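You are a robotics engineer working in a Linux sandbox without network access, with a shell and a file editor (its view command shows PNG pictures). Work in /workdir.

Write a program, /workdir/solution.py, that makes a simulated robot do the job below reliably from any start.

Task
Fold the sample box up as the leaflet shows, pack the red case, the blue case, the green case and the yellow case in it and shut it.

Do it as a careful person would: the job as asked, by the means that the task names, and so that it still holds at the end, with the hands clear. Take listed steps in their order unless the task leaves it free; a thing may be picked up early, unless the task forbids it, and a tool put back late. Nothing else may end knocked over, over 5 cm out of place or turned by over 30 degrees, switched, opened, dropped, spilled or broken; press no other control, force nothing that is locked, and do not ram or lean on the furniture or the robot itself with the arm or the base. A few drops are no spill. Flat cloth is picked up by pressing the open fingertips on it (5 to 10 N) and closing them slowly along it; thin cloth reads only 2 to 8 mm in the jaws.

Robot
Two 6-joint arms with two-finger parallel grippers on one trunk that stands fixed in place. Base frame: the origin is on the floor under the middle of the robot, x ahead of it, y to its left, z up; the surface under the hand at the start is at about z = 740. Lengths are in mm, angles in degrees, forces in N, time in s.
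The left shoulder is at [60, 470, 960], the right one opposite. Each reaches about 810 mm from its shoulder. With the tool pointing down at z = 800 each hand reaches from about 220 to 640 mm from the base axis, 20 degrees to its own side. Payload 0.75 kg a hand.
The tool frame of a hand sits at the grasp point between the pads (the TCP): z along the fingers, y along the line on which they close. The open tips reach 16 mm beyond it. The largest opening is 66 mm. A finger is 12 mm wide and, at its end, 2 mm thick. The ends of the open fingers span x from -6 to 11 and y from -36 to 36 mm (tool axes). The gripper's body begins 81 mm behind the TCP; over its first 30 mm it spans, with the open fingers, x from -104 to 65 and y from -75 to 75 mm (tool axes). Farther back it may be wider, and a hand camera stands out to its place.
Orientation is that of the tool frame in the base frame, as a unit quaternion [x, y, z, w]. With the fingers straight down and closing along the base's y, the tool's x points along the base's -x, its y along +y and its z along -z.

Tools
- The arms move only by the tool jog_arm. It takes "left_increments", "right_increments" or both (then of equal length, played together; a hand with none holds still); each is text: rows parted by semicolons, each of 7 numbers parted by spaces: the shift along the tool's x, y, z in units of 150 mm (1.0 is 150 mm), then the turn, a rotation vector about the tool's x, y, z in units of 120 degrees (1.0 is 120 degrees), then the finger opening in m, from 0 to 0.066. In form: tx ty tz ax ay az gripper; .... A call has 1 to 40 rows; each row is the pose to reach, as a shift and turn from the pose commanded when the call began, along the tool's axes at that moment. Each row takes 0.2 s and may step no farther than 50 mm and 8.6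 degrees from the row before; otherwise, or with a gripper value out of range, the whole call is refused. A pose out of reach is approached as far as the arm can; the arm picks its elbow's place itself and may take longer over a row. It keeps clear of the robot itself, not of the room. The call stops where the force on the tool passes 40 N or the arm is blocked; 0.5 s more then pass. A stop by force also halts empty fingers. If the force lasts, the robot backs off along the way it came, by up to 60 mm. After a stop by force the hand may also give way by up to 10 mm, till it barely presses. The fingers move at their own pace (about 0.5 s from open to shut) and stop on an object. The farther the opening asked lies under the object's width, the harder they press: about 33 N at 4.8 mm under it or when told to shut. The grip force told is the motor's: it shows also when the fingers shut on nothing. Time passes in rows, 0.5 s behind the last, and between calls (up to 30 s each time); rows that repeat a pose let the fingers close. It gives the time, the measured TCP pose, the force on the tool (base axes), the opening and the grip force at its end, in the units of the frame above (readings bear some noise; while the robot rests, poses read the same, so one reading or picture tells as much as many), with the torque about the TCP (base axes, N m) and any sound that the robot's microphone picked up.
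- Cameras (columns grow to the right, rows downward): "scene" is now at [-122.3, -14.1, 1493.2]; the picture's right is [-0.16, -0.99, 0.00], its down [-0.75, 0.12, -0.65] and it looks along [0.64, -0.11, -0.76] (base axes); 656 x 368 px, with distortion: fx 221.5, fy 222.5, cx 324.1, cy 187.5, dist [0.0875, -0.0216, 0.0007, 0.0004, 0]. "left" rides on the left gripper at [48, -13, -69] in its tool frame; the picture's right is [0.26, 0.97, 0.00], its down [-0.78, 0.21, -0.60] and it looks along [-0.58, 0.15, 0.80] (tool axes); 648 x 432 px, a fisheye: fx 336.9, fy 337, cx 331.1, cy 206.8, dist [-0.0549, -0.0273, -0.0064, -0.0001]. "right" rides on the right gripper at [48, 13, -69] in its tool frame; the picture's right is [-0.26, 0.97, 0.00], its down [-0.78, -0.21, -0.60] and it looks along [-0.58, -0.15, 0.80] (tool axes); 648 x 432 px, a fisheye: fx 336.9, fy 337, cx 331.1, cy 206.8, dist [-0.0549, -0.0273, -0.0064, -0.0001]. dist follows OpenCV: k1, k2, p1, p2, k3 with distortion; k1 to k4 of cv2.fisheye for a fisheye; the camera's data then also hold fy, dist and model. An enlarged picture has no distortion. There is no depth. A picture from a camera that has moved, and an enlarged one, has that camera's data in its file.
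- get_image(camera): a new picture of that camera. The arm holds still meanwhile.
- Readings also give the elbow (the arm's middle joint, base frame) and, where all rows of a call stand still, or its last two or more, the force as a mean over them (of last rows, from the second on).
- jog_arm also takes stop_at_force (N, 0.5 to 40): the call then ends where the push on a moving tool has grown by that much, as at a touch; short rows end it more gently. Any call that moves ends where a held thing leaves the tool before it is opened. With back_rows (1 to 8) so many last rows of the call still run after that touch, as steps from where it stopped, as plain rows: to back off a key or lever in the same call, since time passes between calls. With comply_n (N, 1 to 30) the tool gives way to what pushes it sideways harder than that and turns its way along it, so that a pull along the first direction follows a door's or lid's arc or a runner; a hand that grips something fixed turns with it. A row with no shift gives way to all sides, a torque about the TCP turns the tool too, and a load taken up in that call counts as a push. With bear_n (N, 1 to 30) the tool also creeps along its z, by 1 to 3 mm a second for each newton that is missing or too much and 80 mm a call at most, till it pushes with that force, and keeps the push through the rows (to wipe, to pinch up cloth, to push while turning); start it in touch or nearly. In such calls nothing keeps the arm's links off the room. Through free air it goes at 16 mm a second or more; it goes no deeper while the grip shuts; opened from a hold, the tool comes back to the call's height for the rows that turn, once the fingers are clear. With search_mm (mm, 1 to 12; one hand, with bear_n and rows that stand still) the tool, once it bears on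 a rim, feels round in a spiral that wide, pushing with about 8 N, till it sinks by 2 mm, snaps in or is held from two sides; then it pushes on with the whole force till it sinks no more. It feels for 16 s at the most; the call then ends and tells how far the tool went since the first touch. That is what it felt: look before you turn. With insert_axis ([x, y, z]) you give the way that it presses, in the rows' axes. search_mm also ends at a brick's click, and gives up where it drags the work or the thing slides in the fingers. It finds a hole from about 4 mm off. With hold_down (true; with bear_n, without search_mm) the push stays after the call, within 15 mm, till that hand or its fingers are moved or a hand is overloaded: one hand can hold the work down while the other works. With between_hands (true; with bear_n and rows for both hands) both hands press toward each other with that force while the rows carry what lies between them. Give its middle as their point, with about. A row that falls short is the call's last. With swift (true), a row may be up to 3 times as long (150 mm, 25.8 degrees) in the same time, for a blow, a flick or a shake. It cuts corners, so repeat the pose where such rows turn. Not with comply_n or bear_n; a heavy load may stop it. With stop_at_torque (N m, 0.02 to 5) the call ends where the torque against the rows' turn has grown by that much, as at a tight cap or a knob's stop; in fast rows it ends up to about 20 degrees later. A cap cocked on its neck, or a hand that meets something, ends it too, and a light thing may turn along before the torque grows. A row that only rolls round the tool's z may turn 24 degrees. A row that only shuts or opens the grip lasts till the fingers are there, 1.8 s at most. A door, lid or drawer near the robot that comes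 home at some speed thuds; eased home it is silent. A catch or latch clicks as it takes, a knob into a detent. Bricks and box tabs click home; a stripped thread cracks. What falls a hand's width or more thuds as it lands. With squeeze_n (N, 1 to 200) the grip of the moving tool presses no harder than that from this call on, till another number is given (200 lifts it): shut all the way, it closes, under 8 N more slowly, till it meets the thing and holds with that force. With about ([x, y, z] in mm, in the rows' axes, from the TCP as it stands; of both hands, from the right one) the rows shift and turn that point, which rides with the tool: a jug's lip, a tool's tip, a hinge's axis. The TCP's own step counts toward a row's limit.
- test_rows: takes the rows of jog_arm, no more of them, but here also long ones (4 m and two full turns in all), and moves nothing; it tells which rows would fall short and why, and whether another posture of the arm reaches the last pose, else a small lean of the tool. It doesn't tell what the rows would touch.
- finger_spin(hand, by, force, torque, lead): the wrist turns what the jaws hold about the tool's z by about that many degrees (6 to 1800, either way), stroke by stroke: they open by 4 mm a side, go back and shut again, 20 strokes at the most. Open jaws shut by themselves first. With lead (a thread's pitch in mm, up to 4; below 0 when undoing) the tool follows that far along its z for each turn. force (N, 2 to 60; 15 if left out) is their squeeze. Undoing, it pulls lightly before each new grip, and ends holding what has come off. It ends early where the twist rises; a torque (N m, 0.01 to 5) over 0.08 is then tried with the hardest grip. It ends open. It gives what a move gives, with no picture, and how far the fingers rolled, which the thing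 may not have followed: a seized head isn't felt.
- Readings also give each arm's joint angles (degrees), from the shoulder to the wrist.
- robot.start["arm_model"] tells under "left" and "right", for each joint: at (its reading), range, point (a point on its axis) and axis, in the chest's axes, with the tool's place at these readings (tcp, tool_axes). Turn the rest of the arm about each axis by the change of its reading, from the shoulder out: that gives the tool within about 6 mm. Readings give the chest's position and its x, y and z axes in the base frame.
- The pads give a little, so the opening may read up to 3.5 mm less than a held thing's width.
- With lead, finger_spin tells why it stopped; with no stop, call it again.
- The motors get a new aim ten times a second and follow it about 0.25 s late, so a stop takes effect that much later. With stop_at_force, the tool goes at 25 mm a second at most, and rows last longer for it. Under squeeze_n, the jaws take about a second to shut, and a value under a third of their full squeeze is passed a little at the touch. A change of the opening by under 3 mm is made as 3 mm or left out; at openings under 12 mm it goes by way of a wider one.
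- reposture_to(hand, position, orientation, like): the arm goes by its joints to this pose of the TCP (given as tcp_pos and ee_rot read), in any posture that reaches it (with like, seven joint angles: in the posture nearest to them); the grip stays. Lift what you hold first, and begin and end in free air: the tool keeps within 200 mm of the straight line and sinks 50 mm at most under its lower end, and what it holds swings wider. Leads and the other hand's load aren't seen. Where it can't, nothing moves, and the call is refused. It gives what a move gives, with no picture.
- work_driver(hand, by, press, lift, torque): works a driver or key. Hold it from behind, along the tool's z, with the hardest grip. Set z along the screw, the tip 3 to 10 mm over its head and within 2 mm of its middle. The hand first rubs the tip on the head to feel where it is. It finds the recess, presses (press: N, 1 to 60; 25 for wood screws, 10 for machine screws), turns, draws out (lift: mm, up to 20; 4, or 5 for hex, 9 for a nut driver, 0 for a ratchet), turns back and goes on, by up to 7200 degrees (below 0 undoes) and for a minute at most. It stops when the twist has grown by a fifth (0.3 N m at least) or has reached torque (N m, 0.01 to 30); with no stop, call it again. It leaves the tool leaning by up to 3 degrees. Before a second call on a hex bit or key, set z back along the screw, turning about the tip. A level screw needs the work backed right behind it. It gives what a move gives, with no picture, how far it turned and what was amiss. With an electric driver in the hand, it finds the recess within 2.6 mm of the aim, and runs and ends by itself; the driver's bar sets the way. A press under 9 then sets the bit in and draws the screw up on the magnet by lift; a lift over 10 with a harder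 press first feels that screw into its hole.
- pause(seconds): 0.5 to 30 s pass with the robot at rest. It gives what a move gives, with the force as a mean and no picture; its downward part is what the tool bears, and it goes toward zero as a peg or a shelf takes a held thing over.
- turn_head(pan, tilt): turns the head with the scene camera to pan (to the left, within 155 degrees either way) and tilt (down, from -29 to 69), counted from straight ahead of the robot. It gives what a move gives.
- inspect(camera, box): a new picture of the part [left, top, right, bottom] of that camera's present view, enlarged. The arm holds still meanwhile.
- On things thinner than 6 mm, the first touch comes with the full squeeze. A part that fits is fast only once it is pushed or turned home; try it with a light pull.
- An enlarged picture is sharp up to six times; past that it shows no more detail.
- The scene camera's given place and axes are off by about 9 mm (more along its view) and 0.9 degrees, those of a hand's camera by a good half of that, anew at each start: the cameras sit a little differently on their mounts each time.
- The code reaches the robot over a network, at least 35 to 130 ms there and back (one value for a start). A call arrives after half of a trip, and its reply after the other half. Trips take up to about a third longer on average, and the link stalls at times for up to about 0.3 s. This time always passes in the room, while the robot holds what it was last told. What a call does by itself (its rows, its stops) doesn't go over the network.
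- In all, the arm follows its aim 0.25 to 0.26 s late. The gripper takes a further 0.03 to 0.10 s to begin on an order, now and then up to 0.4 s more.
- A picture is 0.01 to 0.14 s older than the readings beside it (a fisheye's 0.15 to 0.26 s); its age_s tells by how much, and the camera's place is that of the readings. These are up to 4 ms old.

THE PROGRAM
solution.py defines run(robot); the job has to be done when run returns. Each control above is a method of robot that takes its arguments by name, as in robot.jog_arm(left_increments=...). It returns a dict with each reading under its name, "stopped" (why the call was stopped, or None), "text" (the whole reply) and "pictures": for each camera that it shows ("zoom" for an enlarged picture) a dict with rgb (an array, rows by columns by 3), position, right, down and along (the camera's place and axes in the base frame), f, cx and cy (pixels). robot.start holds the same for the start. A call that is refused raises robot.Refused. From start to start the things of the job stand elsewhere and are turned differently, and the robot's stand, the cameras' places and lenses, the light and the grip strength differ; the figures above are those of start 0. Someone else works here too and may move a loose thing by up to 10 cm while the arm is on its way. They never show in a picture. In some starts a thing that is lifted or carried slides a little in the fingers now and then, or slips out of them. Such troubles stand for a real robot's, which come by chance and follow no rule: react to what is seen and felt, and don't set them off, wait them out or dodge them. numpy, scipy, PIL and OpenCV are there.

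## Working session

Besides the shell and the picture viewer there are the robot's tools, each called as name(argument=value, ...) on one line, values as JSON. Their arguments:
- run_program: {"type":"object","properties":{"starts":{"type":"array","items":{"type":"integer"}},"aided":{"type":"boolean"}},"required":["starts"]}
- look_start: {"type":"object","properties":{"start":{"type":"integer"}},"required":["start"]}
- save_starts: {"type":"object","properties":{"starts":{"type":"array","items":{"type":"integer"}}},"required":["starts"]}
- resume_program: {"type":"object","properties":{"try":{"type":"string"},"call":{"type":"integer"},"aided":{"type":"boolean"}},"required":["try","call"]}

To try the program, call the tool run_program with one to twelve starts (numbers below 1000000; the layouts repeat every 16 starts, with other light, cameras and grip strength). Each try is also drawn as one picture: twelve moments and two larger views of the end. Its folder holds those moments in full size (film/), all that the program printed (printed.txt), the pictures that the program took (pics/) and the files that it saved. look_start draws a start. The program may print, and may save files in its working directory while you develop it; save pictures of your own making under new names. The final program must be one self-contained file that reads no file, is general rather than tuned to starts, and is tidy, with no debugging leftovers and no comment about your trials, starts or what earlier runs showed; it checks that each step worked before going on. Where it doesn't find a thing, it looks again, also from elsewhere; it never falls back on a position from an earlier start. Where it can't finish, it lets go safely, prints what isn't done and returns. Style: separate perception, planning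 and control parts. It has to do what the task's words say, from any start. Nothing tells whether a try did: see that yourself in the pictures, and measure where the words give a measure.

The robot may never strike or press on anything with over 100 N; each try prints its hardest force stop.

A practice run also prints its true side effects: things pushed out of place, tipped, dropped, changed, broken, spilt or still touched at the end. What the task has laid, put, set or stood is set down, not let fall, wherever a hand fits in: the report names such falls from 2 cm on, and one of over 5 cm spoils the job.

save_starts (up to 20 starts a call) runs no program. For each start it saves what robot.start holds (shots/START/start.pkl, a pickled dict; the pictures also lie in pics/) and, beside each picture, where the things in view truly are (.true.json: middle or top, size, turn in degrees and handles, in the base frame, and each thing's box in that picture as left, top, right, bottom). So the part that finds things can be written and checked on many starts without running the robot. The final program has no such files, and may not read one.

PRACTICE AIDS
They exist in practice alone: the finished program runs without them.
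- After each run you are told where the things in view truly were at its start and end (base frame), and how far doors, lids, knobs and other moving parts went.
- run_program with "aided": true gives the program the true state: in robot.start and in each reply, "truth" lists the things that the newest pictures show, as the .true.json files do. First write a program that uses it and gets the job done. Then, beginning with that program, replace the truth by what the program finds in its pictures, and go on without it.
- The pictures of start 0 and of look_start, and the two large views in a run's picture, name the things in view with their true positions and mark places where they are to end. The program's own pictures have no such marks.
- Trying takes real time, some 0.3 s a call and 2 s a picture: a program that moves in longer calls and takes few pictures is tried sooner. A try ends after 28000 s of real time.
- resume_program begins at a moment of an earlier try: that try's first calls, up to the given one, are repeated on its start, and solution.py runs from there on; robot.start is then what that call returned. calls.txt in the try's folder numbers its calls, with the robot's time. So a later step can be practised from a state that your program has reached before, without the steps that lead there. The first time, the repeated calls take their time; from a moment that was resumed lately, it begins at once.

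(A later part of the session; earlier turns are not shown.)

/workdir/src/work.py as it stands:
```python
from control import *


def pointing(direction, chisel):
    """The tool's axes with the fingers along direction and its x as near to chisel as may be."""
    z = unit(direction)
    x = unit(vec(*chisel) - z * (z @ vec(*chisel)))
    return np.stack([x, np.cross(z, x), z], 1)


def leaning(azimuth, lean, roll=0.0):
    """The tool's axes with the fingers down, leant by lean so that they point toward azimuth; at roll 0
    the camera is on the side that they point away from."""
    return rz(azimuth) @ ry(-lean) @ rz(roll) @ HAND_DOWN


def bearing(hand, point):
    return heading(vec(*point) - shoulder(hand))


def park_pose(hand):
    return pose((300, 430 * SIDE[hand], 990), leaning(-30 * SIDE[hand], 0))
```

```bash
cd /workdir; sed -n 1,340p src/plan.py
```

```text
from work import *

# ======================================================================================
# Planning: strokes of a hand in the box frame, and where the box has to lie for them
# ======================================================================================


def edge_points(solid, step=16.0):
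    """Points along the edges of a solid made by block()."""
    points = []
    for i in range(8):
        for j in (i | 1, i | 2, i | 4):
            if j != i:
                count = int(np.linalg.norm(solid[j] - solid[i]) / step) + 2
                points.append(np.linspace(solid[i], solid[j], count))
    return np.unique(np.vstack(points).round(3), axis=0)


FOREARM_RADIUS = 45.0
BODY_POINTS = {h: np.vstack([edge_points(s) for s in hand_body_solids(h)]) for h in SIDE}


def finger_points(opening, sides=(1, -1), step=1.0):
    """Points along the long edges of the fingers."""
    z = np.arange(16, -81, -step)
    table = np.array([(at, *x, *y) for at, x, y in FINGER_SECTIONS])[::-1]
    x0, x1, y0, y1 = (np.interp(z, table[:, 0], table[:, k]) for k in range(1, 5))
    return np.vstack([np.c_[x, s * (opening / 2 + y), z] for s in sides for x in (x0, x1) for y in (y0, y1)])


def hand_points(hand, T, opening):
    return apply(T, np.vstack([BODY_POINTS[hand], finger_points(opening, step=12.0)]))


def arm_points(hand, T, opening):
    """The hand and, as points on its axis, the forearm."""
    frames = joint_frames(hand, joints_for(hand, T))
    return hand_points(hand, T, opening), np.linspace(frames[2][:3, 3], frames[4][:3, 3], 14)


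def arms_apart(one, other):
    """Least distance between two arms, as given by arm_points."""
    return min(cKDTree(a).query(b, distance_upper_bound=200)[0].min() - FOREARM_RADIUS * (i + j)
               for i, a in enumerate(one) for j, b in enumerate(other))


def box_clearance(points, angles):
    """Least distance of points (box frame) from the panels that don't lie on the table."""
    least = np.inf
    for name, T in panel_poses(angles).items():
        outline = PANELS[name][3]
        if apply(T, np.c_[outline, np.zeros(len(outline))])[:, 2].max() > 6:
            distances = distance_to_block(apply(inverse(T), points), np.r_[outline.min(0), 0], np.r_[outline.max(0), CARD])
            least = min(least, distances.min())
    return least


def case_clearance(points, case):
    half = CASE_WIDTH / 2
    return distance_to_block(apply(inverse(case), points), vec(-half, -half, 0), vec(half, half, CASE_HEIGHT)).min(initial=np.inf)


def outline_of(points, step=12.0):
    """Points round the convex hull of points as seen from above."""
    if not len(points):
        return np.zeros((0, 2))
    hull = cv2.convexHull(points[:, :2].astype("f4"))[:, 0].astype(float)
    return np.vstack([np.linspace(a, b, int(np.linalg.norm(b - a) / step) + 1, endpoint=False)
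                      for a, b in zip(hull, np.roll(hull, -1, 0))])


class Shadow:
    """What a set of points (z from the table) covers from above, in the layers that obstacles take up."""

    def __init__(self, points, thin=outline_of):
        z = points[:, 2]
        self.low = 6 * np.unique(np.rint(points[z < CASE_HEIGHT + 9, :2] / 6), axis=0)
        self.plate = thin(points[(z > 22) & (z < PLATE_Z + 12 - TABLE_Z)])
        self.foot, self.high = thin(points[z < 60]), thin(points[(z >= 60) & (z < 240)])


class Room:
    """The fixed things on the table, and the cases that lie on it."""

    def __init__(self, distances, cases):
        self.distances, self.cases = distances, cases

    def without(self, colours):
        return Room(self.distances, {colour: case for colour, case in self.cases.items() if colour not in colours})

    @staticmethod
    def placed(frames, xy):
        return np.einsum("nij,mj->nmi", frames[:, :2, :2], xy) + frames[:, None, :2, 3]

    def free(self, xy):
        cells = np.rint((xy - (MAP_X[0], MAP_Y[0])) / MAP_CELL).astype(int)
        cells = np.clip(cells, 0, np.array(self.distances.shape) - 1)
        return self.distances[cells[..., 0], cells[..., 1]]

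    def clearance(self, frames, shadow):
        """For each frame that the shadow may be given in: its distance from the fixed things.
        The leaflet leans away from the box, which leaves more room higher up."""
        return np.min([(self.placed(frames, shadow.plate)[..., 0] - PLATE_X - 6).min(1, initial=999),
                       self.free(self.placed(frames, shadow.foot)).min(1, initial=999) - 4,
                       self.free(self.placed(frames, shadow.high)).min(1, initial=999) + 10], 0)

    def from_case(self, colour, xy):
        case, half = self.cases[colour], vec(CASE_WIDTH, CASE_WIDTH) / 2
        return distance_to_block((xy - case[:2, 3]) @ case[:2, :2], -half, half).min(-1, initial=999)

    def near(self, xy, gap):
        """The cases that lie within the gap of these points."""
        return [colour for colour in self.cases if self.from_case(colour, xy) < gap]

    def in_the_way(self, frames, shadow, gap):
        """For each frame and each case: whether the shadow comes within the gap of it."""
        low = self.placed(frames, shadow.low)
        return np.array([self.from_case(colour, low) < gap for colour in self.cases], bool).reshape(-1, len(frames)).T


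def crease_frame(hinge, along, angles=None):
    """In the box frame: origin on the crease, x across it to the flap lying flat, z to the inner face."""
    parent, at, axis, _ = PANELS[hinge]
    return panel_poses(angles or {})[parent] @ pose(at + np.abs(axis) * along,
                                                     np.stack([np.cross(UP, axis), -axis, UP], 1))


def crease_torque(hinge, angle):
    """N mm that it takes to fold a crease to this angle."""
    _, _, axis, outline = PANELS[hinge]
    return 1.1 * np.ptp(outline @ axis[:2]) * min(angle / 10, 1)


def jaws(point, finger, tilt, opening, flip, lean=0.0):
    """The tool in a crease frame, closing across the crease, with a fingertip (1: the outer one, -1: the
    inner one) at point (x, z). Tilt raises the outer one; lean turns the hand about the line between them."""
    across = vec(cos(tilt), 0, sin(tilt))
    z = ry(-tilt) @ vec(0, sin(lean), -cos(lean))
    middle = vec(point[0], 0, point[1]) + ry(-tilt) @ vec(-finger * opening / 2, 0, TIP_HALF_WIDTH * abs(sin(lean)))
    return tip_at(middle, np.stack([np.cross(flip * across, z), flip * across, z], 1))


class Stroke:
    """What one hand does, as named runs of waypoints in the box frame; the first waypoint is in free air."""

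    def __init__(self, hand, frame=np.eye(4), cost=0.0, **runs):
        self.hand, self.cost, self.frame = hand, cost, frame
        self.runs = {name: [way.seen_from(frame) for way in ways] for name, ways in runs.items()}
        ways = [way for run in self.runs.values() for way in run]
        self.first = ways[0]
        self.keys, opening = [(raised_to(ways[0].tool, 110), ways[0].grip)], None
        for way in ways:
            opening = opening if way.grip is None else way.grip
            mm, degrees = gap_between(self.keys[-1][0], way.tool)
            if mm > 25 or degrees > 12 or way is ways[-1] or way.force @ way.force > 50 and mm > 4:
                self.keys.append((way.tool, opening))

    def points(self):
        return np.vstack([hand_points(self.hand, T, opening) for T, opening in self.keys])

    def tree(self):
        return cKDTree(self.points)

    def shadow(self):
        return Shadow(self.points)

    def margin(self, boxes, room):
        """For each pose of the box: by how many mm, roughly, it may lie off before this stroke fails."""
        margin = np.min([3 * joint_margin(self.hand, boxes @ T) - 9 for T, _ in self.keys], 0)
        reached = np.flatnonzero(margin > 0)
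        if len(reached):
            margin[reached] = np.minimum(margin[reached], room.clearance(boxes[reached], self.shadow))
        return margin


def hands_apart(worker, holder):
    held = hand_points(holder.hand, holder.runs["press"][-1].tool, 0)
    return worker.tree.query(held, distance_upper_bound=60)[0].min()


def variants(alongs, leans=(0,)):
    return itertools.product(SIDE, alongs, leans, (1, -1))


def crack_strokes(hinge, width, alongs, tilt=36):
    """Close the fingers lightly till one meets the edge of a flat flap, pin the card beside the flap with
    the other, and tilt the hand about that one."""
    light, hard = (0, 0, -10), (0, 0, -31)
    for hand, along, lean, flip in variants(alongs):
        def at(t, opening, from_edge):
            return jaws((width - from_edge, CARD / 2), -1, t, opening, flip, lean)
        yield Stroke(hand, crease_frame(hinge, along),
                     hover=[Way(raised(at(-3, 65, 60), 9), 65)],
                     press=[Way(at(-3, 65, 60), force=light, pace=4, rest=1), Way(at(-3, 58, 60), 53, light, pace=2, rest=3),
                            Way(at(-3, 53, 55), force=hard, pace=2, rest=2)],
                     tilt=[Way(at(-3, 53, 55), 33, hard, rest=3), Way(at(8, 53, 55), force=hard, pace=3),
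                           Way(at(tilt, 49, 55), 27, hard, pace=6)],
                     leave=[Way(at(tilt - 10, 62, 55), 66, (0, 0, -4), pace=8), Way(raised(at(0, 64, 58), 14), pace=12)])


def lift_path(width, start, angle):
    """Where the tip of an upright finger is when its face, set beside the edge of a flap at the start
    angle, has pushed it to this angle."""
    grip = np.clip(width * sin(start) - CARD / 2, 4.0, 14.0)
    if angle <= 90:
        x, z = width * cos(angle) + CARD / 2 * sin(angle), width * sin(angle) - CARD / 2 * cos(angle)
        return vec(x - 0.088 * grip, z - grip)
    return (ry(-angle) @ (width - 12, 0, -CARD / 2))[::2]


def sweep_strokes(hinge, width, alongs, start, end, press):
    """Fold a flap that stands a little off the table over, with the inner face of one finger."""
    for hand, along, lean, flip in variants(alongs, (0, 15, -15)):
        def at(angle, shift=(0, 0)):
            return jaws(lift_path(width, start, angle) + shift, 1, -3 if angle < 40 else 0, 66, flip, lean)

        def push(angle):
            return ry(-angle) @ (0, 0, crease_torque(hinge, angle) / (width - 12)) - (2 * (angle < 60), 0, 0)
        fold = [Way(at(a), force=push(a), pace=5) for a in np.linspace(start, end, 12)]
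        yield Stroke(hand, crease_frame(hinge, along), cost=abs(lean),
                     hover=[Way(at(start, (8, 9)), 66)],
                     fold=[Way(at(start, (8, 1)), pace=5)] + fold,
                     press=[Way(at(end), force=ry(-end) @ (0, 0, press), pace=3, rest=3)],
                     leave=[Way(at(110), pace=8), Way(at(90, (14, 0)), pace=8), Way(at(90, (14, 25)))])


def ear_strokes(ear, end=139, start=0, height=8):
    """Take an ear of a standing side loosely between the fingertips and turn it in."""
    s = 1 if "+" in ear else -1
    radius = 47 if "front" in ear else 42
    frame = crease_frame(ear, s * (SIDE_U + height), {"side" + ear[-1]: 90}) @ pose((0, 0, -0.5))
    upward = frame[2, :3]
    for hand, lean, flip in itertools.product(SIDE, (0, 12, -12), (1, -1)):
        def at(angle, opening, back=0.0, up=0.0):
            z, y = ry(-angle) @ (-upward * cos(lean) + (sin(lean), 0, 0)), ry(-angle) @ (0, 0, flip)
            tip = ry(-angle) @ (radius, 0, opening / 2 - CARD / 2 - back) + up * upward
            return tip_at(tip, np.stack([np.cross(y, z), y, z], 1))
        fold = [Way(at(a, 6), force=ry(-a) @ (0, 0, crease_torque(ear, a) / radius), pace=10)
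                for a in np.linspace(start, end, 11)[1:]]
        yield Stroke(hand, frame, cost=abs(lean),
                     hover=[Way(at(start, 40, 22, 54 - height), 40)],
                     fold=[Way(at(start, 40, 20), pace=10), Way(at(start, 6, 1.6), 6, pace=5)] + fold,
                     leave=[Way(at(a, 6), pace=10) for a in np.linspace(end, 0.6 * end, 5)[1:]]
                     + [Way(at(0.6 * end, 16, 6), 16), Way(at(0.6 * end, 16, 6, 63 - height), pace=12)])


def on_inner_wall(front, top, inner, radius):
    """In the front wall's crease frame: (x, z) of a point on the back of the inner wall at these angles."""
    def way(angle):
        return vec(cos(angle), sin(angle))
    return (WALL_H * way(front) + (TOP_V - INNER_V) * way(front + top) + CARD / 2 * way(front + top + inner - 90)
            + radius * way(front + top + inner))


def roll_strokes(start=14, tilt=50):
    """Scoop up the front wall with the shut fingers, and crease its top by a push just above it. Then back the
    wall with the outer finger, roll the inner wall down with the other, pinch both walls at their foot, and
    drag the inner one down till its tabs click in."""
    ramp = vec(sin(tilt - 24), cos(tilt - 24))
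    for hand, along, lean, flip in variants((0,), (0, 15, -15)):
        def shut(point, push=(0, 0, 0), pace=6, rest=0):
            return Way(jaws(point, -1, -tilt, 0, flip, lean), 0, push, pace, rest)

        def crease(top, force, slope):
            return shut(on_inner_wall(90, top, 20, 4.5), ry(-slope) @ (-force, 0, 0), 2, 1)

        def backed(x, z, slope, opening, push=(0, 0, 0), pace=6):
            return Way(jaws((x, z), 1, -slope, opening, flip, lean), opening, push, pace)

        def both(top, inner, radius, slope):
            point = on_inner_wall(90, top, inner, radius)
            opening = (CARD / 2 - point[0]) / cos(slope)
            return Way(jaws(point, -1, -slope, opening, flip, lean), opening, (-3, 0, -5 * sin(top + inner)), 4)

        def astride(x, z, slope, opening, squeeze=0.0, **how):
            return Way(jaws((x, z), -1, slope, opening, flip, lean), opening - squeeze, **how)
        end = on_inner_wall(0, 1, start, INNER_H)
        scoop = [shut(on_inner_wall(*angles, INNER_H) - grip * ramp, (-1.5, 0, 0)) for angles, grip in
                 (((0, 1, start), end[1] - 1), ((6, 5, 22), 13), ((14, 10, 28), 15), ((30, 10, 30), 16))]
        rise = [shut(on_inner_wall(front, 12, 24, radius), (-2.5, 0, 0)) for front, radius in ((45, 26), (60, 18), (74, 9))]
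        yield Stroke(hand, crease_frame("front", along), cost=abs(lean),
                     hover=[shut((end[0] + 8, 11))],
                     fold=[shut((end[0] + 8, 1.5))] + scoop + rise,
                     stand=[shut(on_inner_wall(88, 12, 20, 4), (-4, 0, -2), 4)],
                     crease=[crease(*state) for state in ((14, 12, 15), (24, 18, 25), (55, 19, 50), (85, 20, 75), (97, 24, 80))],
                     back=[shut(on_inner_wall(88, 60, 15, 6), (-3, 0, -3), 4), shut((30, 66), pace=10), shut((60, 85), pace=15)],
                     gape=[backed(68, 52, 45, 54, pace=15)],
                     enter=[backed(36, 22, 45, 54, pace=10), backed(CARD / 2, 22, 45, 54, (-6, 0, 0))],
                     roll=[both(*state) for state in ((75, 15, 32, 25), (92, 20, 32, 12), (97, 38, 32, 5), (97, 56, 35, 0))],
                     swing=[astride(x, 12 + 0.12 * (x + 23.5), slope, 3.5 - x, squeeze, pace=1.5)
                            for x, slope, squeeze in ((-23.5, 4, 0), (-18, 7, 6), (-13, 7, 6), (-8, 4, 6))],
                     pinch=[astride(-8.5, 16, 0, 8.6, 8.6, pace=2, rest=2)],
                     click=[astride(-8.5, z, 0, 8.6, 8.6, force=(0, 0, -force), pace=1, rest=2)
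                            for z, force in ((16, 10), (14, 20), (10, 26))],
                     leave=[astride(-8.5, 12, 0, 8.6, 8.6, rest=1), astride(-17, 12, 0, 26, rest=2), astride(-17, 62, 0, 26, pace=12)])


def ridge_strokes():
    """Press the top of the rolled wall down, with the edges of both fingertips across it."""
    for hand, along, lean, flip in variants((0, -30, 30), (0, 10, -10)):
        R = rx(lean) @ rz(90 * flip) @ HAND_DOWN
        T = tip_at((along, -WALL_V + 4.5, WALL_H + CARD), R)
        yield Stroke(hand, cost=abs(lean) + abs(along) / 3, hover=[Way(raised(T, 14), 20)],
                     press=[Way(T, force=(0, 0, -force), pace=4, rest=3) for force in (10, 22, 31)],
                     leave=[Way(T, pace=4), Way(raised(T, 25))])


def lift_strokes(flap, angle=30):
    """Pinch the standing lid flap and raise the lid by it, so that the back wall stays off the table."""
    for hand, along, lean, flip in variants((0, -45, 45), (0, 15, -15)):
        def at(back, opening, up=0.0):
            frame = crease_frame("flap", along, {"back": back})
            point = (ry(-flap) @ (20 + up, 0, -opening / 2))[::2]
            T = frame @ jaws(point, 1, flap - 90, opening, flip, lean)
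            return inverse(crease_frame("flap", along)) @ T
        yield Stroke(hand, crease_frame("flap", along), cost=abs(lean) + abs(along) / 9,
                     hover=[Way(at(0, 36, 26), 36)],
                     pinch=[Way(at(0, 36), pace=10), Way(at(0, CARD), 0, rest=3)],
                     lift=[Way(at(a, CARD), pace=12) for a in (angle / 3, angle / 1.5, angle, angle / 1.5, angle * 0.42)],
                     leave=[Way(at(angle * 0.42, 30), 30, rest=1), Way(at(angle * 0.42, 30, 35))])


def behind_lid(back, lid, radius):
    """In the back wall's crease frame: (x, z) of a point on the outside of the lid."""
    return (ry(-back) @ (WALL_H, 0, 0) + ry(-back - lid) @ (radius, 0, -CARD / 2))[::2]


def back_strokes(end=94):
    """Slip the lower finger under the lid's end and raise it till the back wall stands."""
    reach = FLAP_V - WALL_V
    for hand, along, lean, flip in variants((0, -30, 30), (0, 15, -15)):
        def at(point, back, push=0.0, pace=15):
            return Way(jaws(point, 1, -50 + max(back - 45, 0) / 2, 66, flip, lean), 66, ry(-back) @ (0, 0, push), pace)
        rise = [at(behind_lid(a, 0, 123 + a / 10), a, 1.6) for a in np.linspace(8, end, 10)]
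        yield Stroke(hand, crease_frame("back", along), cost=abs(lean) + abs(along) / 3,
                     hover=[at((reach + 22, 30), 0)],
                     fold=[at((reach + 14, 1.5), 0, pace=8), at((reach - 18, 1.5), 0, pace=6)] + rise,
```

```bash
cd /workdir; sed -n 340,640p src/plan.py
```

```text
                     fold=[at((reach + 14, 1.5), 0, pace=8), at((reach - 18, 1.5), 0, pace=6)] + rise,
                     leave=[at(behind_lid(a, 0, 130), a) for a in (78, 62, 46, 32)]
                     + [at(behind_lid(32, 0, 190), 32), at(behind_lid(32, 0, 190) + (10, 70), 32)])


def lid_strokes(radius=86):
    """With the shut fingers behind the lid, stand the back wall up and carry the lid over and down."""
    for hand, along, lean, flip in variants((0, -30, 30), (0, 15, -15)):
        def at(point, push=(0, 0, 0), pace=12, rest=0):
            return Way(jaws(point, -1, -48, -3, flip, lean), 0, push, pace, rest)

        def behind(back, lid, r, pace=12):
            torque = crease_torque("lid", 90) - 65 * sin(lid)
            return at(behind_lid(back, lid, r), ry(-back - lid) @ (0, 0, torque / r), pace)
        shut = behind_lid(90, 90, radius - 6)
        yield Stroke(hand, crease_frame("back", along), cost=abs(lean) + abs(along) / 3,
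                     hover=[at(behind_lid(30, 0, 190))],
                     fold=[at(behind_lid(26, 0, 120))] + [behind(a, 0, r) for a, r in ((45, 105), (60, 100), (75, 90))]
                     + [behind(90, a, radius - 8 + a / 8) for a in np.linspace(0, 58, 6)],
                     low=[behind(90, 67, radius, 5)],
                     press=[at(shut, (-1, 0, -6), 3), at(shut, (-2, 0, -12), 3, 2)],
                     leave=[at(shut, pace=3), at(shut + (0, 12), pace=4), at(shut + (12, 60))])


def wall_strokes(force=22):
    """Press on the top of the front wall, leaning away from the lid; then push the edge of the lid's flap
    in over the wall with the upright back of a finger."""
    for hand, along, lean, flip in variants((0, -40, 40), (0, 15, -15)):
        def at(shift, tilt, push=(0, 0, 0), pace=4, rest=0):
            return Way(jaws(vec(0, WALL_H + CARD / 2) + shift, -1, -tilt, 0, flip, lean), 0, push, pace, rest)
        yield Stroke(hand, crease_frame("front", along), cost=abs(lean) / 3 + abs(along) / 5, hover=[at((-5, 9), 42)],
                     press=[at((-5, 0), 42, (-3, 0, -force / 2)), at((-5, 0), 42, (-6, 0, -force), rest=1)],
                     off=[at((-5, 0), 42, (0, 0, -5)), at((3, 5), 42), at((40, 12), 42, pace=10), at((40, 6), 22, pace=10)],
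                     brace=[at((x, 6), 22, (-push, 0, 0), 4) for x, push in ((10, 0), (2, 1), (-6, 2.5), (-13, 3.5))],
                     leave=[at((0, 8), 22), at((25, 20), 22, pace=8)])


LEANS = [(0, 0)] + [(azimuth, lean) for lean in (15, 30) for azimuth in range(0, 360, 45)]


def hold_strokes(spots, force=22):
    """Press the card on the table with the shut fingers."""
    for hand, spot, (azimuth, lean), roll in itertools.product(SIDE, spots, LEANS, (0, 90, 180, 270)):
        R = leaning(azimuth, lean, roll)
        T = tip_at((*spot, CARD + TIP_HALF_WIDTH * abs(R[2, 0])), R)
        yield Stroke(hand, cost=lean / 3 + 3 * spots.index(spot), hover=[Way(raised(T, 9), 0)],
                     press=[Way(T, force=(0, 0, -force), pace=4, rest=1)], leave=[Way(raised(T, 15), pace=5)])


def clamp_strokes(force=22):
    """Pinch a side at its foot so that it stands upright, and press the box on the table."""
    for side in ("side+", "side-"):
        for hand, (along, away), flip in itertools.product(SIDE, ((45, 0), (34, 15), (18, 28)), (1, -1)):
            lean = -away if "+" in side else away

            def at(x, z, opening):
                return jaws((x, z), -1, 3, opening, flip, lean)
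            yield Stroke(hand, crease_frame(side, along), cost=abs(lean) / 3,
                         hover=[Way(at(-8, 52, 36), 36)],
                         reach=[Way(at(-8, 4, 36), pace=10)],
                         pinch=[Way(at(-CARD / 2, 4, CARD), 0, pace=4, rest=4)],
                         press=[Way(at(-CARD / 2, CARD / 2, CARD), force=(0, 0, -force), pace=4, rest=1)],
                         leave=[Way(at(-CARD / 2, 5, CARD), pace=4), Way(at(-8, 6, 20), 20, rest=1),
                                Way(at(-8, 52, 20), pace=12)])


CASE_LEANS = (0, 10, -10, 20, -20, 35, -35, 50, -50)


def case_grip(lean):
    """The tool in a case's frame, closing along its x."""
    return tip_at((0, 0, 5 + TIP_HALF_WIDTH * abs(sin(lean))), leaning(90, lean))


def packed_pose(colour):
    return pose((*CASE_SPOTS[colour], CARD))


def put_strokes(colour, hand):
    for lean, yaw in itertools.product(CASE_LEANS[:5], (0, 180)):
        T = packed_pose(colour) @ pose(R=rz(yaw)) @ case_grip(lean)
        yield Stroke(hand, cost=abs(lean), put=[Way(T, 52)])


class Task:
    """The ways in which one hand may do a piece of work, and in which the other may hold the box meanwhile.
    clear(stroke) tells whether a holder keeps off the box; the arms stay the gap apart."""

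    def __init__(self, workers, holders=(), clear=lambda stroke: True, gap=22, lever_cost=0.0):
        self.workers, self.holders, self.gap, self.lever_cost = list(workers), list(holders), gap, lever_cost
        self.clear = functools.cache(clear)
        self.apart = functools.cache(hands_apart)

    def margins(self, strokes, boxes, room):
        return np.array([stroke.margin(boxes, room) for stroke in strokes]).reshape(-1, len(boxes))

    def go_together(self, worker, holder, box):
        if worker.hand == holder.hand or not self.clear(holder) or self.apart(worker, holder) < self.gap:
            return False
        held = arm_points(holder.hand, box @ holder.runs["press"][-1].tool, 0)
        return all(arms_apart(held, arm_points(worker.hand, box @ T, opening)) >= self.gap for T, opening in worker.keys)

    def levers(self):
        """How far each holder is from the line along which each worker pushes."""
        tips = np.array([apply(holder.first.tool, TIP) for holder in self.holders])
        return np.array([np.abs(apply(inverse(worker.frame), tips)[:, 1]) for worker in self.workers])

    def pick(self, working, holding, boxes, least):
        """Given their margins, the best worker and holder for all of these poses of the box, or None."""
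        def costs(strokes, margins):
            return np.where(margins >= least, [stroke.cost for stroke in strokes] - np.minimum(margins, 25), np.inf)
        cost = costs(self.workers, working)
        if not self.holders:
            return (self.workers[cost.argmin()], None) if cost.min() < np.inf else None
        cost = cost[:, None] + costs(self.holders, holding) + self.lever_cost * self.levers
        pairs = np.argwhere(cost < np.inf)
        for i, j in pairs[np.argsort(cost[cost < np.inf])]:
            if all(self.go_together(self.workers[i], self.holders[j], box) for box in boxes):
                return self.workers[i], self.holders[j]
        return None

    def choice(self, boxes, room, least):
        return self.pick(*(self.margins(strokes, boxes, room).min(1) for strokes in (self.workers, self.holders)), boxes, least)

    def choices(self, boxes, room, least):
        """The choice for each of the box's poses in turn."""
        working, holding = (self.margins(strokes, boxes, room) for strokes in (self.workers, self.holders))
        return (self.pick(working[:, k], holding[:, k], [box], least) for k, box in enumerate(boxes))


def blank_shadow(angles):
    return Shadow(rim_points(angles)[::2], lambda points: points[:, :2])


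def slide_between(start, boxes, f):
    """The poses that a fraction f of straight slides from one pose of the box leads to."""
    a = vec(*start[:2, 3], heading(start[:, 0]))
    return np.array([on_table(*(a + f * (vec(*box[:2, 3], heading(box[:, 0])) - a))) for box in boxes])


def find_place(task, later, box, angles, room, first_yaw):
    """Where to slide the box to for a task, and for as many of the later ones as may be."""
    yaw = heading(box[:, 0])
    yaws = {yaw} | {y for y in first_yaw + np.arange(-24, 25, 8.0) if abs(y) < max(abs(yaw), 10) and abs(y - yaw) > 4}
    places = np.array(list(itertools.product(np.arange(280, 490, 12.5), np.arange(-215, 130, 15.0), yaws)))
    boxes = np.array([on_table(*place) for place in places])
    blank = blank_shadow(angles)
    keep = (room.clearance(boxes, blank) > 8) & (task.margins(task.workers, boxes, room).max(0) >= 8)
    places, boxes = places[keep], boxes[keep]
    if not len(boxes):
        raise Failed("there is no place where the hands reach the box")
    blocked = room.in_the_way(boxes, blank, 24)
    passable = np.ones(len(boxes), bool)
    for f in np.linspace(0, 1, 8)[1:-1]:
        between = slide_between(box, boxes, f)
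        passable &= room.clearance(between, blank) > min(room.clearance(box[None], blank)[0] - 2, 4)
        blocked |= room.in_the_way(between, blank, 8)
    cost = (0.5 * np.linalg.norm(places[:, :2] - box[:2, 3], axis=1) + 2 * np.abs(places[:, 2]) + 70 * blocked.sum(1)
            + 4 * np.maximum(22 - task.margins(task.workers, boxes, room).max(0), 0))
    for rank, other in enumerate(later):
        cost += 50 / (1 + rank / 3) * (other.margins(other.workers, boxes, room).max(0) < 14)
    order = [k for k in np.argsort(cost) if passable[k]]
    for least in (14, 8):
        for first in range(0, len(order), 120):
            batch = order[first:first + 120]
            for k, chosen in zip(batch, task.choices(boxes[batch], room, least)):
                if chosen:
                    return boxes[k]
    raise Failed("there is no place where the hands reach the box")


def sweep_between(hand, a, b):
    """Poses from a to b with the tip on a straight line, turned as the joints would turn."""
    q, tips = [joints_for(hand, T) for T in (a, b)], [apply(T, TIP) for T in (a, b)]
    count = int(max(np.abs(q[1] - q[0]).max() / 20, np.linalg.norm(tips[1] - tips[0]) / 45)) + 1
    return [tip_at(tips[0] + f * (tips[1] - tips[0]), tool_at(hand, q[0] + f * (q[1] - q[0]))[:3, :3])
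            for f in np.arange(1, count) / count] + [b]


def find_route(hand, start, goal, height, room_at):
    """Poses that lift a hand, carry it over and lower it. room_at(pose) is below 0 where it would be too near to something."""
    best = (-np.inf,)
    for top in TABLE_Z + height + np.array([0, 60, 120]):
        a, b = raised_to(start, top), raised_to(goal, top)
        enough = min(0, room_at(a) - 3, room_at(b) - 3) if top == TABLE_Z + height else 0
        detours = [[pose(rz(azimuth) @ (130, 0, 0)) @ end] for azimuth in range(0, 360, 45) for end in (b, a)]
        for detour in [[]] + detours:
            corners = [a, *detour, b]
            poses = [a] + [T for pair in zip(corners, corners[1:]) for T in sweep_between(hand, *pair)]
            least = 0.0
            for T in poses:
                least = min(least, room_at(T), 20 * joint_margin(hand, T))
                if least < min(best[0], -8):
                    break
            if least >= max(enough, -8):
                return poses + [goal]
            if least > best[0]:
                best = (least, poses + [goal])
    return best[1]


def find_case_move(case, targets, room_at):
    """The hand and the grip (the tool in the case's frame) that take a case to the first of the targets that
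    any grip serves. room_at(hand, pose, opening) is below 0 where a hand would be too near to something."""
    def usable(hand, T):
        return all(joint_margin(hand, P) > 4 and room_at(hand, P, 58) > 0 for P in (T, raised(T, 65), T @ pose((0, 0, -60))))

    picks = [(hand, quarter, lean) for lean in CASE_LEANS for hand in SIDE for quarter in (0, 90, 180, 270)
             if usable(hand, case @ pose(R=rz(quarter)) @ case_grip(lean))]
    for target in targets:
        moves = []
        for (hand, quarter, lean), half in itertools.product(picks, (0, 180)):
            pick, put = (T @ case_grip(lean) for T in (case @ pose(R=rz(quarter)), target @ pose(R=rz(half))))
            if joint_margin(hand, put) > 4:
                swing = np.abs(joints_for(hand, put) - joints_for(hand, pick)).max()
                margin = min(joint_margin(hand, pick), joint_margin(hand, put), 12)
                moves.append((abs(lean) + swing / 15 - margin, len(moves), hand, pick, put))
        for _, _, hand, pick, put in sorted(moves):
            if room_at(hand, put, 50) > 0 and joint_margin(hand, raised(put, 65)) > 4:
                return hand, pick, put
    return None


def spare_places(colour, box, taken, room):
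    """Poses at which a case lies handy, off the box and away from the taken points, the best first."""
    xy = np.array(list(itertools.product(np.arange(260, 560, 20.0), np.arange(-520, 521, 20.0))))
    away = np.minimum(cKDTree(taken).query(xy)[0],
                      distance_to_block((xy - box[:2, 3]) @ box[:2, :2], vec(-130, -150), vec(130, 280)))
    free = (away > 58) & (room.free(xy) > 70)
    for other, case in room.cases.items():
        free &= (np.linalg.norm(xy - case[:2, 3], axis=1) > 85) | (other == colour)
    here = room.cases[colour][:2, 3]
    cost = 0.2 * np.linalg.norm(xy - here, axis=1) - np.minimum(away, 130) + 0.3 * np.abs(xy[:, 0] - 380)
    return [on_table(*xy[k], yaw) for k in np.argsort(cost) if free[k] for yaw in (0, 90)][:80]


class Flap:
    """A flap that is folded up from the table: its width, the places along it to work at, the angle to
    sweep it to and the force to press it with, the least angle to rest at, and where to hold the card."""

    def __init__(self, width, alongs, end, press, enough, spots):
        self.width, self.alongs, self.end, self.press, self.enough, self.spots = width, alongs, end, press, enough, spots


ON_FLOOR = [(0, 45), (0, -45), (0, 100), (0, -100)]
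ON_LID = [(0, 190), (0, 150), (0, 230), (40, 150), (-40, 150), (0, 100)]
FLAPS = {**{"side" + tag: Flap(WALL_H, (-55, 0, 55), 139, 10, 72, ON_FLOOR) for tag in "+-"},
         **{"wing" + tag: Flap(37.5, (205, 185, 225), 150, 15, 93, ON_LID) for tag in "+-"},
         "flap": Flap(36, (0, -45, 45), 112, 7, 58, ON_LID)}


@functools.cache
def crack_task(hinge):
    if hinge == "top":
        return Task(crack_strokes(hinge, TOP_V - INNER_END_V, (0,)))
    return Task(crack_strokes(hinge, FLAPS[hinge].width, FLAPS[hinge].alongs))


def keeps_off(states, cases=()):
    """A test whether a stroke keeps off the box in these states, and off these cases in it."""
    return lambda stroke: (all(box_clearance(stroke.points, angles) > 10 for angles in states)
                           and all(case_clearance(stroke.points, case) > 2.5 for case in cases))


def sweep_task(hinge, angles):
    flap = FLAPS[hinge]
    return Task(sweep_strokes(hinge, flap.width, flap.alongs, max(angles[hinge], 14), flap.end, flap.press),
                hold_strokes(flap.spots), keeps_off([{**angles, hinge: 135}]), lever_cost=0.25)


def ear_task(ear, angles):
    """The back ears are turned farther, so that they rest square and let the back wall up."""
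    end, height = (139, 8) if "front" in ear else (158, 26)
    return Task(ear_strokes(ear, end, angles[ear], height), hold_strokes([(0, 30), (0, -30), (0, 100), (0, -100)]),
                keeps_off([angles, {**angles, ear: 90}, {**angles, ear: end}]))


def slide_tasks(angles, cases):
    """Ways to slide the box: with one hand on the floor and one on the lid, which also turns it, or with one."""
    clear = keeps_off([angles], cases)
    on_floor = [stroke for stroke in hold_strokes([(0, -30), (0, 30)], 12) if clear(stroke)]
    if angles["back"] > 3:
        return [Task(on_floor)]
    return [Task(on_floor, hold_strokes([(0, 190), (0, 230), (0, 150)], 12), clear, gap=35), Task(on_floor)]


@functools.cache
def roll_task():
    return Task(roll_strokes(), clamp_strokes(), gap=14.5)


@functools.cache
def lid_task():
    return Task(lid_strokes(), wall_strokes())
```

```bash
cd /workdir; cat src/control.py src/work.py; cat dev/harness.py
```

```text
from vision import *

# ======================================================================================
# Control
# ======================================================================================

HAND_DOWN = np.diag([-1.0, 1.0, -1.0])


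class Stopped(Failed):
    """The robot ended a move by itself."""


def tip_at(point, R, part=(0, 0, 0)):
    """The tool's pose with the middle of the tips (or a part beside it, in tool axes) at a point."""
    return pose(point, R) @ pose(-TIP - vec(*part))


def raised(T, mm):
    return pose((0, 0, mm)) @ T


def raised_to(T, height):
    return raised(T, max(0.0, height - apply(T, TIP)[2]))


class Hand:
    """One arm: what it was told, what it reads, and how its joints trail their command."""

    def __init__(self, name, start, estimate):
        self.name, self.estimate = name, estimate
        self.command = self.goal = None
        self.synced = False                 # whether the command is known exactly
        self.grip = WIDE_OPEN
        self.trim = np.zeros((2, 6))        # learnt lag of each joint, turning down and up
        self.sense = np.zeros(6)            # which way each joint last turned
        self.force = np.zeros(3)
        self.take(start)

    def take(self, reply):
        self.read = tool_reading(reply, self.name)
        self.width = reply[self.name + "_grip_width"]
        self.felt = vec(*reply[self.name + "_contact_force"])

    @property
    def tool(self):
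        return self.estimate.tool(self.name, self.read)

    @property
    def tip(self):
        return apply(self.tool, TIP)

    def commands(self, steps):
        """The poses to command so that the tool goes through these (pose, force) steps, in spite of
        its sag and of the dead band of its joints."""
        q_now = joints_for(self.name, self.read if self.force @ self.force < 1 else self.read_goal)
        commands, self.turned = [], np.zeros(6, bool)
        for tool, force in steps:
            q = self.estimate.joints(self.name, tool)
            frames = joint_frames(self.name, q)
            sag, band = sag_and_friction(frames)
            push = JOINT_GIVE * joint_torques(frames, apply(tool, TIP), force)
            bearing_down = (np.abs(push) > 0.3) & (force @ force > 50)
            moves = np.abs(q - q_now) > np.where(bearing_down, 0.6, 0.05)
            self.sense = np.where(moves, np.sign(q - q_now), np.where(bearing_down, np.sign(push), self.sense))
            self.turned |= moves
            q_now = np.where(moves, q, q_now)
            lag = self.sense * band * np.where(bearing_down, 0.5, 1) + np.where(self.sense > 0, self.trim[1], self.trim[0])
            commands.append(tool_at(self.name, q - sag + lag + push))
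        self.read_goal = tool_at(self.name, q)
        return commands

    def slacken(self):
        """After a stop the arm is told to stay where it is."""
        q = joints_for(self.name, self.read)
        self.command = tool_at(self.name, q - sag_and_friction(joint_frames(self.name, q))[0])
        self.goal, self.force, self.synced = self.tool, np.zeros(3), False

    def learn(self):
        """After a free move: take part of what each joint fell short into its lag."""
        short = self.estimate.joints(self.name, self.goal) - joints_for(self.name, self.read)
        for j in np.flatnonzero(self.turned & (np.abs(short) < 1.5)):
            row = int(self.sense[j] > 0)
            gain = 0.6 if short[j] * self.sense[j] > 0 else 0.3
            self.trim[row, j] = np.clip(self.trim[row, j] + gain * short[j], -0.6, 0.6)


class Way:
    """A waypoint: the tool's pose, the opening (None: as before), the force to push with at the tip,
    and the pace in mm a row."""

    def __init__(self, tool, grip=None, force=(0, 0, 0), pace=20.0, rest=0):
        self.tool, self.grip, self.force, self.pace, self.rest = tool, grip, vec(*force), pace, rest

    def seen_from(self, T):
        return Way(T @ self.tool, self.grip, T[:3, :3] @ self.force, self.pace, self.rest)


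class Motion:
    """Moves one or both hands through waypoints given as true poses."""

    def __init__(self, robot, estimate):
        self.robot = robot
        self.hands = {name: Hand(name, robot.start, estimate) for name in SIDE}
        self.clicks = 0

    def take(self, reply):
        for hand in self.hands.values():
            hand.take(reply)
        self.reply = reply
        self.clicks += (reply.get("heard") or "").count("click")
        return reply

    def pause(self, seconds):
        self.take(self.robot.pause(seconds=seconds))

    def command(self, name, tool):
        """Command a pose outright."""
        self.take(self.robot.reposture_to(hand=name, position=tool[:3, 3].tolist(),
                                          orientation=Rotation.from_matrix(tool[:3, :3]).as_quat().tolist()))
        self.hands[name].command, self.hands[name].synced = tool, True

    def reposture(self, name, tool):
        self.command(name, tool)
        self.hands[name].goal, self.hands[name].force = self.hands[name].tool, np.zeros(3)

    def steps(self, paths):
        """Cut waypoints, played together, into rows of (pose, force, opening) for each hand."""
        last = {n: Way(self.hands[n].goal, self.hands[n].grip, self.hands[n].force) for n in paths}
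        rows = {n: [] for n in paths}
        for ways in zip(*paths.values()):
            count = 1
            for name, way in zip(paths, ways):
                mm, degrees = gap_between(last[name].tool, way.tool)
                count = max(count, int(np.ceil(max(mm / way.pace, degrees / min(6.0, way.pace * 0.6)))))
            rest = max(way.rest for way in ways)
            for name, way in zip(paths, ways):
                a = last[name]
                grip = a.grip if way.grip is None else way.grip
                for k in range(1, count + rest + 1):
                    f = min(k / count, 1.0)
                    tool = blend(a.tool @ pose(TIP), way.tool @ pose(TIP), f) @ pose(-TIP)
                    rows[name].append((tool, a.force + f * (way.force - a.force), a.grip + f * (grip - a.grip)))
                last[name] = Way(way.tool, grip, way.force)
        return rows

    def run(self, paths, free=False, carrying=False, **options):
        """paths: for each hand that moves, its waypoints. free: nothing is touched at their end."""
        rows = self.steps(paths)
        poses, grips = {}, {}
        for name, steps in rows.items():
            hand = self.hands[name]
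            poses[name] = hand.commands([step[:2] for step in steps])
            grips[name] = [step[2] for step in steps]
            hand.goal, hand.force = steps[-1][:2]
        self.play(poses, grips, options, carrying)
        if free:
            for name in paths:
                self.hands[name].learn()

    def play(self, poses, grips, options, carrying=False):
        """Send commanded poses, with rows put in where a step would be too long. Card that slips from
        between the fingers ends a call and slackens both arms; the rest is then sent again."""
        todo = [{name: (poses[name][k], grips[name][k]) for name in poses} for k in range(len(next(iter(poses.values()))))]
        while todo:
            rows, last = [], {name: self.hands[name].command for name in poses}
            for step in todo:
                gaps = np.array([gap_between(last[name], step[name][0]) for name in poses])
                count = int(np.ceil(max((gaps / (45.0, 8.0)).max(), 1e-6)))
                rows += [{name: (blend(last[name], step[name][0], i / count), step[name][1]) for name in poses}
                         for i in range(1, count + 1)]
                last = {name: step[name][0] for name in poses}
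            batch, texts = rows[:40], {}
            for name in poses:
                hand = self.hands[name]
                numbers = [np.r_[nudge_of(inverse(hand.command) @ row[name][0]) / ([150] * 3 + [120] * 3),
                                 np.clip(row[name][1], 0, WIDE_OPEN) / 1000] for row in batch]
                texts[name + "_increments"] = ";".join(" ".join("%.6f" % v for v in row) for row in numbers)
                hand.command, hand.grip = batch[-1][name]
            stopped = self.take(self.robot.jog_arm(**texts, **options))["stopped"]
            if "out of reach" in self.reply["text"]:
                stopped = "a pose was out of reach"
                print([l for l in self.reply["text"].split("\n") if "out of reach" in l])
            todo = rows[40:]
            if stopped:
                if carrying or "left the tool" not in stopped:
                    for hand in self.hands.values():
                        hand.slacken()
                    raise Stopped(stopped)
                print("   (", stopped, ")")
                done = re.search(r"row (\d+)", stopped)
                done = int(done.group(1)) if done else len(batch)
                for name in sorted(SIDE, key=lambda n: n in poses):
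                    self.command(name, rows[done - 1][name][0] if name in poses else self.hands[name].command)
                todo = rows[done:]

    def move(self, name, *ways, free=False, **options):
        self.run({name: list(ways)}, free, **options)

    def settle(self, name, tolerance=1.0, tries=4, **options):
        """Close in on the goal in free air."""
        hand = self.hands[name]
        for _ in range(tries):
            if np.linalg.norm(hand.tip - apply(hand.goal, TIP)) < tolerance:
                break
            self.move(name, Way(hand.goal), free=True, **options)
from control import *


def pointing(direction, chisel):
    """The tool's axes with the fingers along direction and its x as near to chisel as may be."""
    z = unit(direction)
    x = unit(vec(*chisel) - z * (z @ vec(*chisel)))
    return np.stack([x, np.cross(z, x), z], 1)


def leaning(azimuth, lean, roll=0.0):
    """The tool's axes with the fingers down, leant by lean so that they point toward azimuth; at roll 0
    the camera is on the side that they point away from."""
    return rz(azimuth) @ ry(-lean) @ rz(roll) @ HAND_DOWN


def bearing(hand, point):
    return heading(vec(*point) - shoulder(hand))


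def park_pose(hand):
    return pose((300, 430 * SIDE[hand], 990), leaning(-30 * SIDE[hand], 0))
import sys, os, pickle, time, builtins, traceback
sys.path.insert(0,'/workdir/src')
from skills import *
np.set_printoptions(precision=1, suppress=True, linewidth=170)
OUT=open('out.txt','w')
def log(*a): builtins._print(*[round(float(v),2) if isinstance(v,(float,np.floating)) else v for v in a],file=OUT,flush=True)
if not hasattr(builtins,'_print'): builtins._print=builtins.print
builtins.print=log
TRUE={'front wall':'front','wall top':'top','inner wall':'inner','back wall':'back','lid':'lid','lid flap':'flap'}
for w,t in (('left','-'),('right','+')):
    TRUE.update({w+' side':'side'+t,w+' front ear':'front ear'+t,w+' back ear':'back ear'+t,w+' lid wing':'wing'+t})
class Proxy:
    def __init__(s,robot,n=0): s.r=robot; s.n=n; s.start=robot.start; s.Refused=robot.Refused; s.truth={}; s.fresh={}; s.note(robot.start); s.hist=[]
    def note(s,r):
        s.fresh={}
        for t in r.get('truth',[]): s.truth[t['name']]=t; s.fresh[t['name']]=t
    def __getattr__(s,k):
        f=getattr(s.r,k)
        def g(**kw):
            s.n+=1; r=f(**kw); s.note(r); return r
        return g
    def angles(s): return {TRUE[n[11:]]:round(t['now'],1) for n,t in s.fresh.items() if n[11:] in TRUE and n.startswith('sample box')}
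    def box(s):
        t=s.fresh.get('sample box'); return t and (t['centre'],t['yaw'],t['tilt'])
def checkpoint(c,name):
    r=c.robot; c.robot=c.motion.robot=None
    pickle.dump((c,r.n),open(f'cp_{name}.pkl','wb')); c.robot=c.motion.robot=r
    log('CHECKPOINT',name,'call',r.n)
def restore(robot,path):
    c,n=pickle.load(open('/workdir/runs/'+path,'rb')); c.robot=c.motion.robot=Proxy(robot,n); CELL.append(c); return c
CELL=[]
SHOTS=[]
def shot(c,label='',cam='scene',pts=None):
    if cam=='scene': pic=c.zoom(c.corners() if pts is None else pts,8)
    else: pic=c.picture(cam)
    im=cv2.resize((255*(pic['rgb']/255)**.75).astype('u1'),(520,320),interpolation=cv2.INTER_AREA).copy(); cv2.putText(im,label,(5,18),0,.55,(255,255,0),2); SHOTS.append(im)
    S=SHOTS[-9:]; S=S+[im*0]*(-len(S)%3)
    cv2.imwrite('sheet.png',np.vstack([np.hstack(S[i:i+3]) for i in range(0,len(S),3)])[...,::-1])
def state(c,h,label=''):
    H=c.hands[h]; B=inverse(c.estimate.box)
    log(label,h,'tip',apply(B,H.tip),'goal',apply(B@H.goal,TIP),'F',B[:3,:3]@H.felt,'w',H.width,{k:v for k,v in c.robot.angles().items() if abs(v)>.25},c.robot.box())
def guarded(f):
    def run(robot):
        try: f(robot)
        except Exception: log(traceback.format_exc())
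        if CELL: checkpoint(CELL[-1],'end')
    return run
def sync(c,label='',show=False):
    """box pose from the scene camera, hinge angles from the truth"""
    est=c.estimate
    pic=c.zoom(c.corners(),10)
    for n,t in c.robot.truth.items():
        if n[11:] in TRUE and n.startswith('sample box'): est.expect(TRUE[n[11:]],t['now'],0.05)
    est.box_may_have_moved(8,3)
    r=est.see_box('scene',pic,c.solids(),(24,16,10,6,4,3,3))
    print('sync',label,int(r[0]),r[1],est.x[est.BOX],c.robot.box(),' '.join('%s:%d'%(k.replace('front ear','fe').replace('back ear','be'),round(v)) for k,v in est.angles.items() if abs(v)>1.6))
    if show: keep(pic,label)
    return est.box
def keep(pic,label):
    im=cv2.resize((255*(pic['rgb']/255)**.75).astype('u1'),(520,320),interpolation=cv2.INTER_AREA).copy(); cv2.putText(im,label,(5,18),0,.55,(255,255,0),2); SHOTS.append(im)
    S=SHOTS[-9:]; S=S+[im*0]*(-len(S)%3)
    cv2.imwrite('sheet.png',np.vstack([np.hstack(S[i:i+3]) for i in range(0,len(S),3)])[...,::-1])
def cheat(c):
    b=c.robot.truth['sample box']; c.estimate.reset(c.estimate.BOX,(b['centre'][0]+4,b['centre'][1]+1,b['yaw']),(3,3,1))
SERVO=[]
_take=Motion.take
def take(self,reply):
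    _take(self,reply)
    for n,h in self.hands.items():
        if h.command is not None and not reply.get('stopped'): SERVO.append((n,h.command.copy(),h.read.copy(),h.felt.copy(),vec(*reply[n+'_moment']),vec(*reply[n+'_joint angles'])))
    return reply
WATCH=[]
def peek(c,names):
    c.zoom(c.corners(names),2); A=c.robot.angles()
    return {n:A.get(n) for n in names} if len(names)<2 else [A.get(n) for n in names]+[c.robot.box() and c.robot.box()[0][:2]]
def note(c,stroke,run):
    H=c.hands[stroke.hand]; C=inverse(c.estimate.box@stroke.frame)
    print('  ',stroke.hand[0],run,'tip',apply(C,H.tip),'off',apply(C,H.tip)-apply(C@H.goal,TIP),'F',C[:3,:3]@H.felt,'w',H.width,c.motion.reply[stroke.hand+'_grasp_force'],c.motion.reply.get('heard') or '',peek(c,WATCH) if WATCH else '')
DATA=[]
GROUPS=(['side+','front ear+','back ear+','front','top','inner'],['side-','front ear-','back ear-','back'],['lid','wing+','wing-','flap'])
def true_angles(c): return {TRUE[n[11:]]:t['now'] for n,t in c.robot.truth.items() if n[11:] in TRUE and n.startswith('sample box')}
def record(c,cam,pic,hinges,hand):
    est=c.estimate
    DATA.append(dict(cam=cam,n=c.robot.n,pic={k:v for k,v in pic.items() if k!='rgb'},hinges=hinges,hand=hand,x=est.x.copy(),cov=est.cov.copy(),solids=c.solids(),
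        angles=true_angles(c),box=c.robot.truth['sample box'],cases=dict(c.room.cases),tools={h.name:(h.read,h.width) for h in c.hands.values()}))
    pickle.dump((DATA,est.mount,c.gains),open('data.pkl','wb'))
def short(A): return ' '.join('%s:%d'%(k.replace('front ear','fe').replace('back ear','be'),round(v)) for k,v in A.items() if abs(v)>1.6)
def observe(c,*hinges,hand=None):
    est=c.estimate
    if hinges:
        for names in GROUPS: c.zoom(c.corners(names),2)
    pic=c.zoom(np.vstack([c.corners(),apply(est.box,rim_points(true_angles(c)))]),14); record(c,'scene',pic,hinges,hand)
    for n,a in true_angles(c).items(): est.expect(n,a,0.05)
    b=c.robot.truth['sample box']; t=vec(*b['centre'][:2],b['yaw'])
    if not hasattr(c,'bias'): c.bias=est.x[est.BOX]-t
    est.reset(est.BOX,t+c.bias,(4,4,1.5))
    r=est.see_box('scene',pic,c.solids(),(6,4,3,3))
    old=getattr(c,'said',{}); ch={k:v for k,v in est.angles.items() if abs(v-old.get(k,0))>2.5 or k in hinges}
    if hinges or not hand: print('sync',est.x[est.BOX].round(),'tilt',b['tilt'],short(ch)); c.said={**old,**ch}
    if hand: record(c,hand,c.picture(hand),hinges,hand)
    if all(gap_between(h.goal,park_pose(h.name))[0]<5 for h in c.hands.values()): c.look_at_table()
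def dev(c):
    c.__class__=Job; Job.note=note; Job.observe=observe
    return c
def watch(*n): WATCH[:]=n
def go(c,first=None,last=None):
    names=[n for n,_ in c.steps()]
    for name,step in c.steps()[names.index(first) if first else 0:names.index(last)+1 if last else None]:
        print('==',name,'t',c.motion.reply['time_s']); step(); checkpoint(c,name.replace(' ','_'))
def again(c,task):
    """the worker and holder of a task that the hands are at"""
    def near(strokes,way): return min(strokes,key=lambda s:sum(gap_between(c.estimate.box@way(s).tool,c.hands[s.hand].goal)))
    h=near(task.holders,lambda s:s.runs['press'][-1])
    return min((s for s in task.workers if s.hand!=h.hand),key=lambda s:min(sum(gap_between(c.estimate.box@w.tool,c.hands[s.hand].goal)) for r in s.runs.values() for w in r)),h
def each(c,w,run,**o):
    for k in range(len(w.runs[run])): c.do(w,run,part=slice(k,k+1),**o)
```

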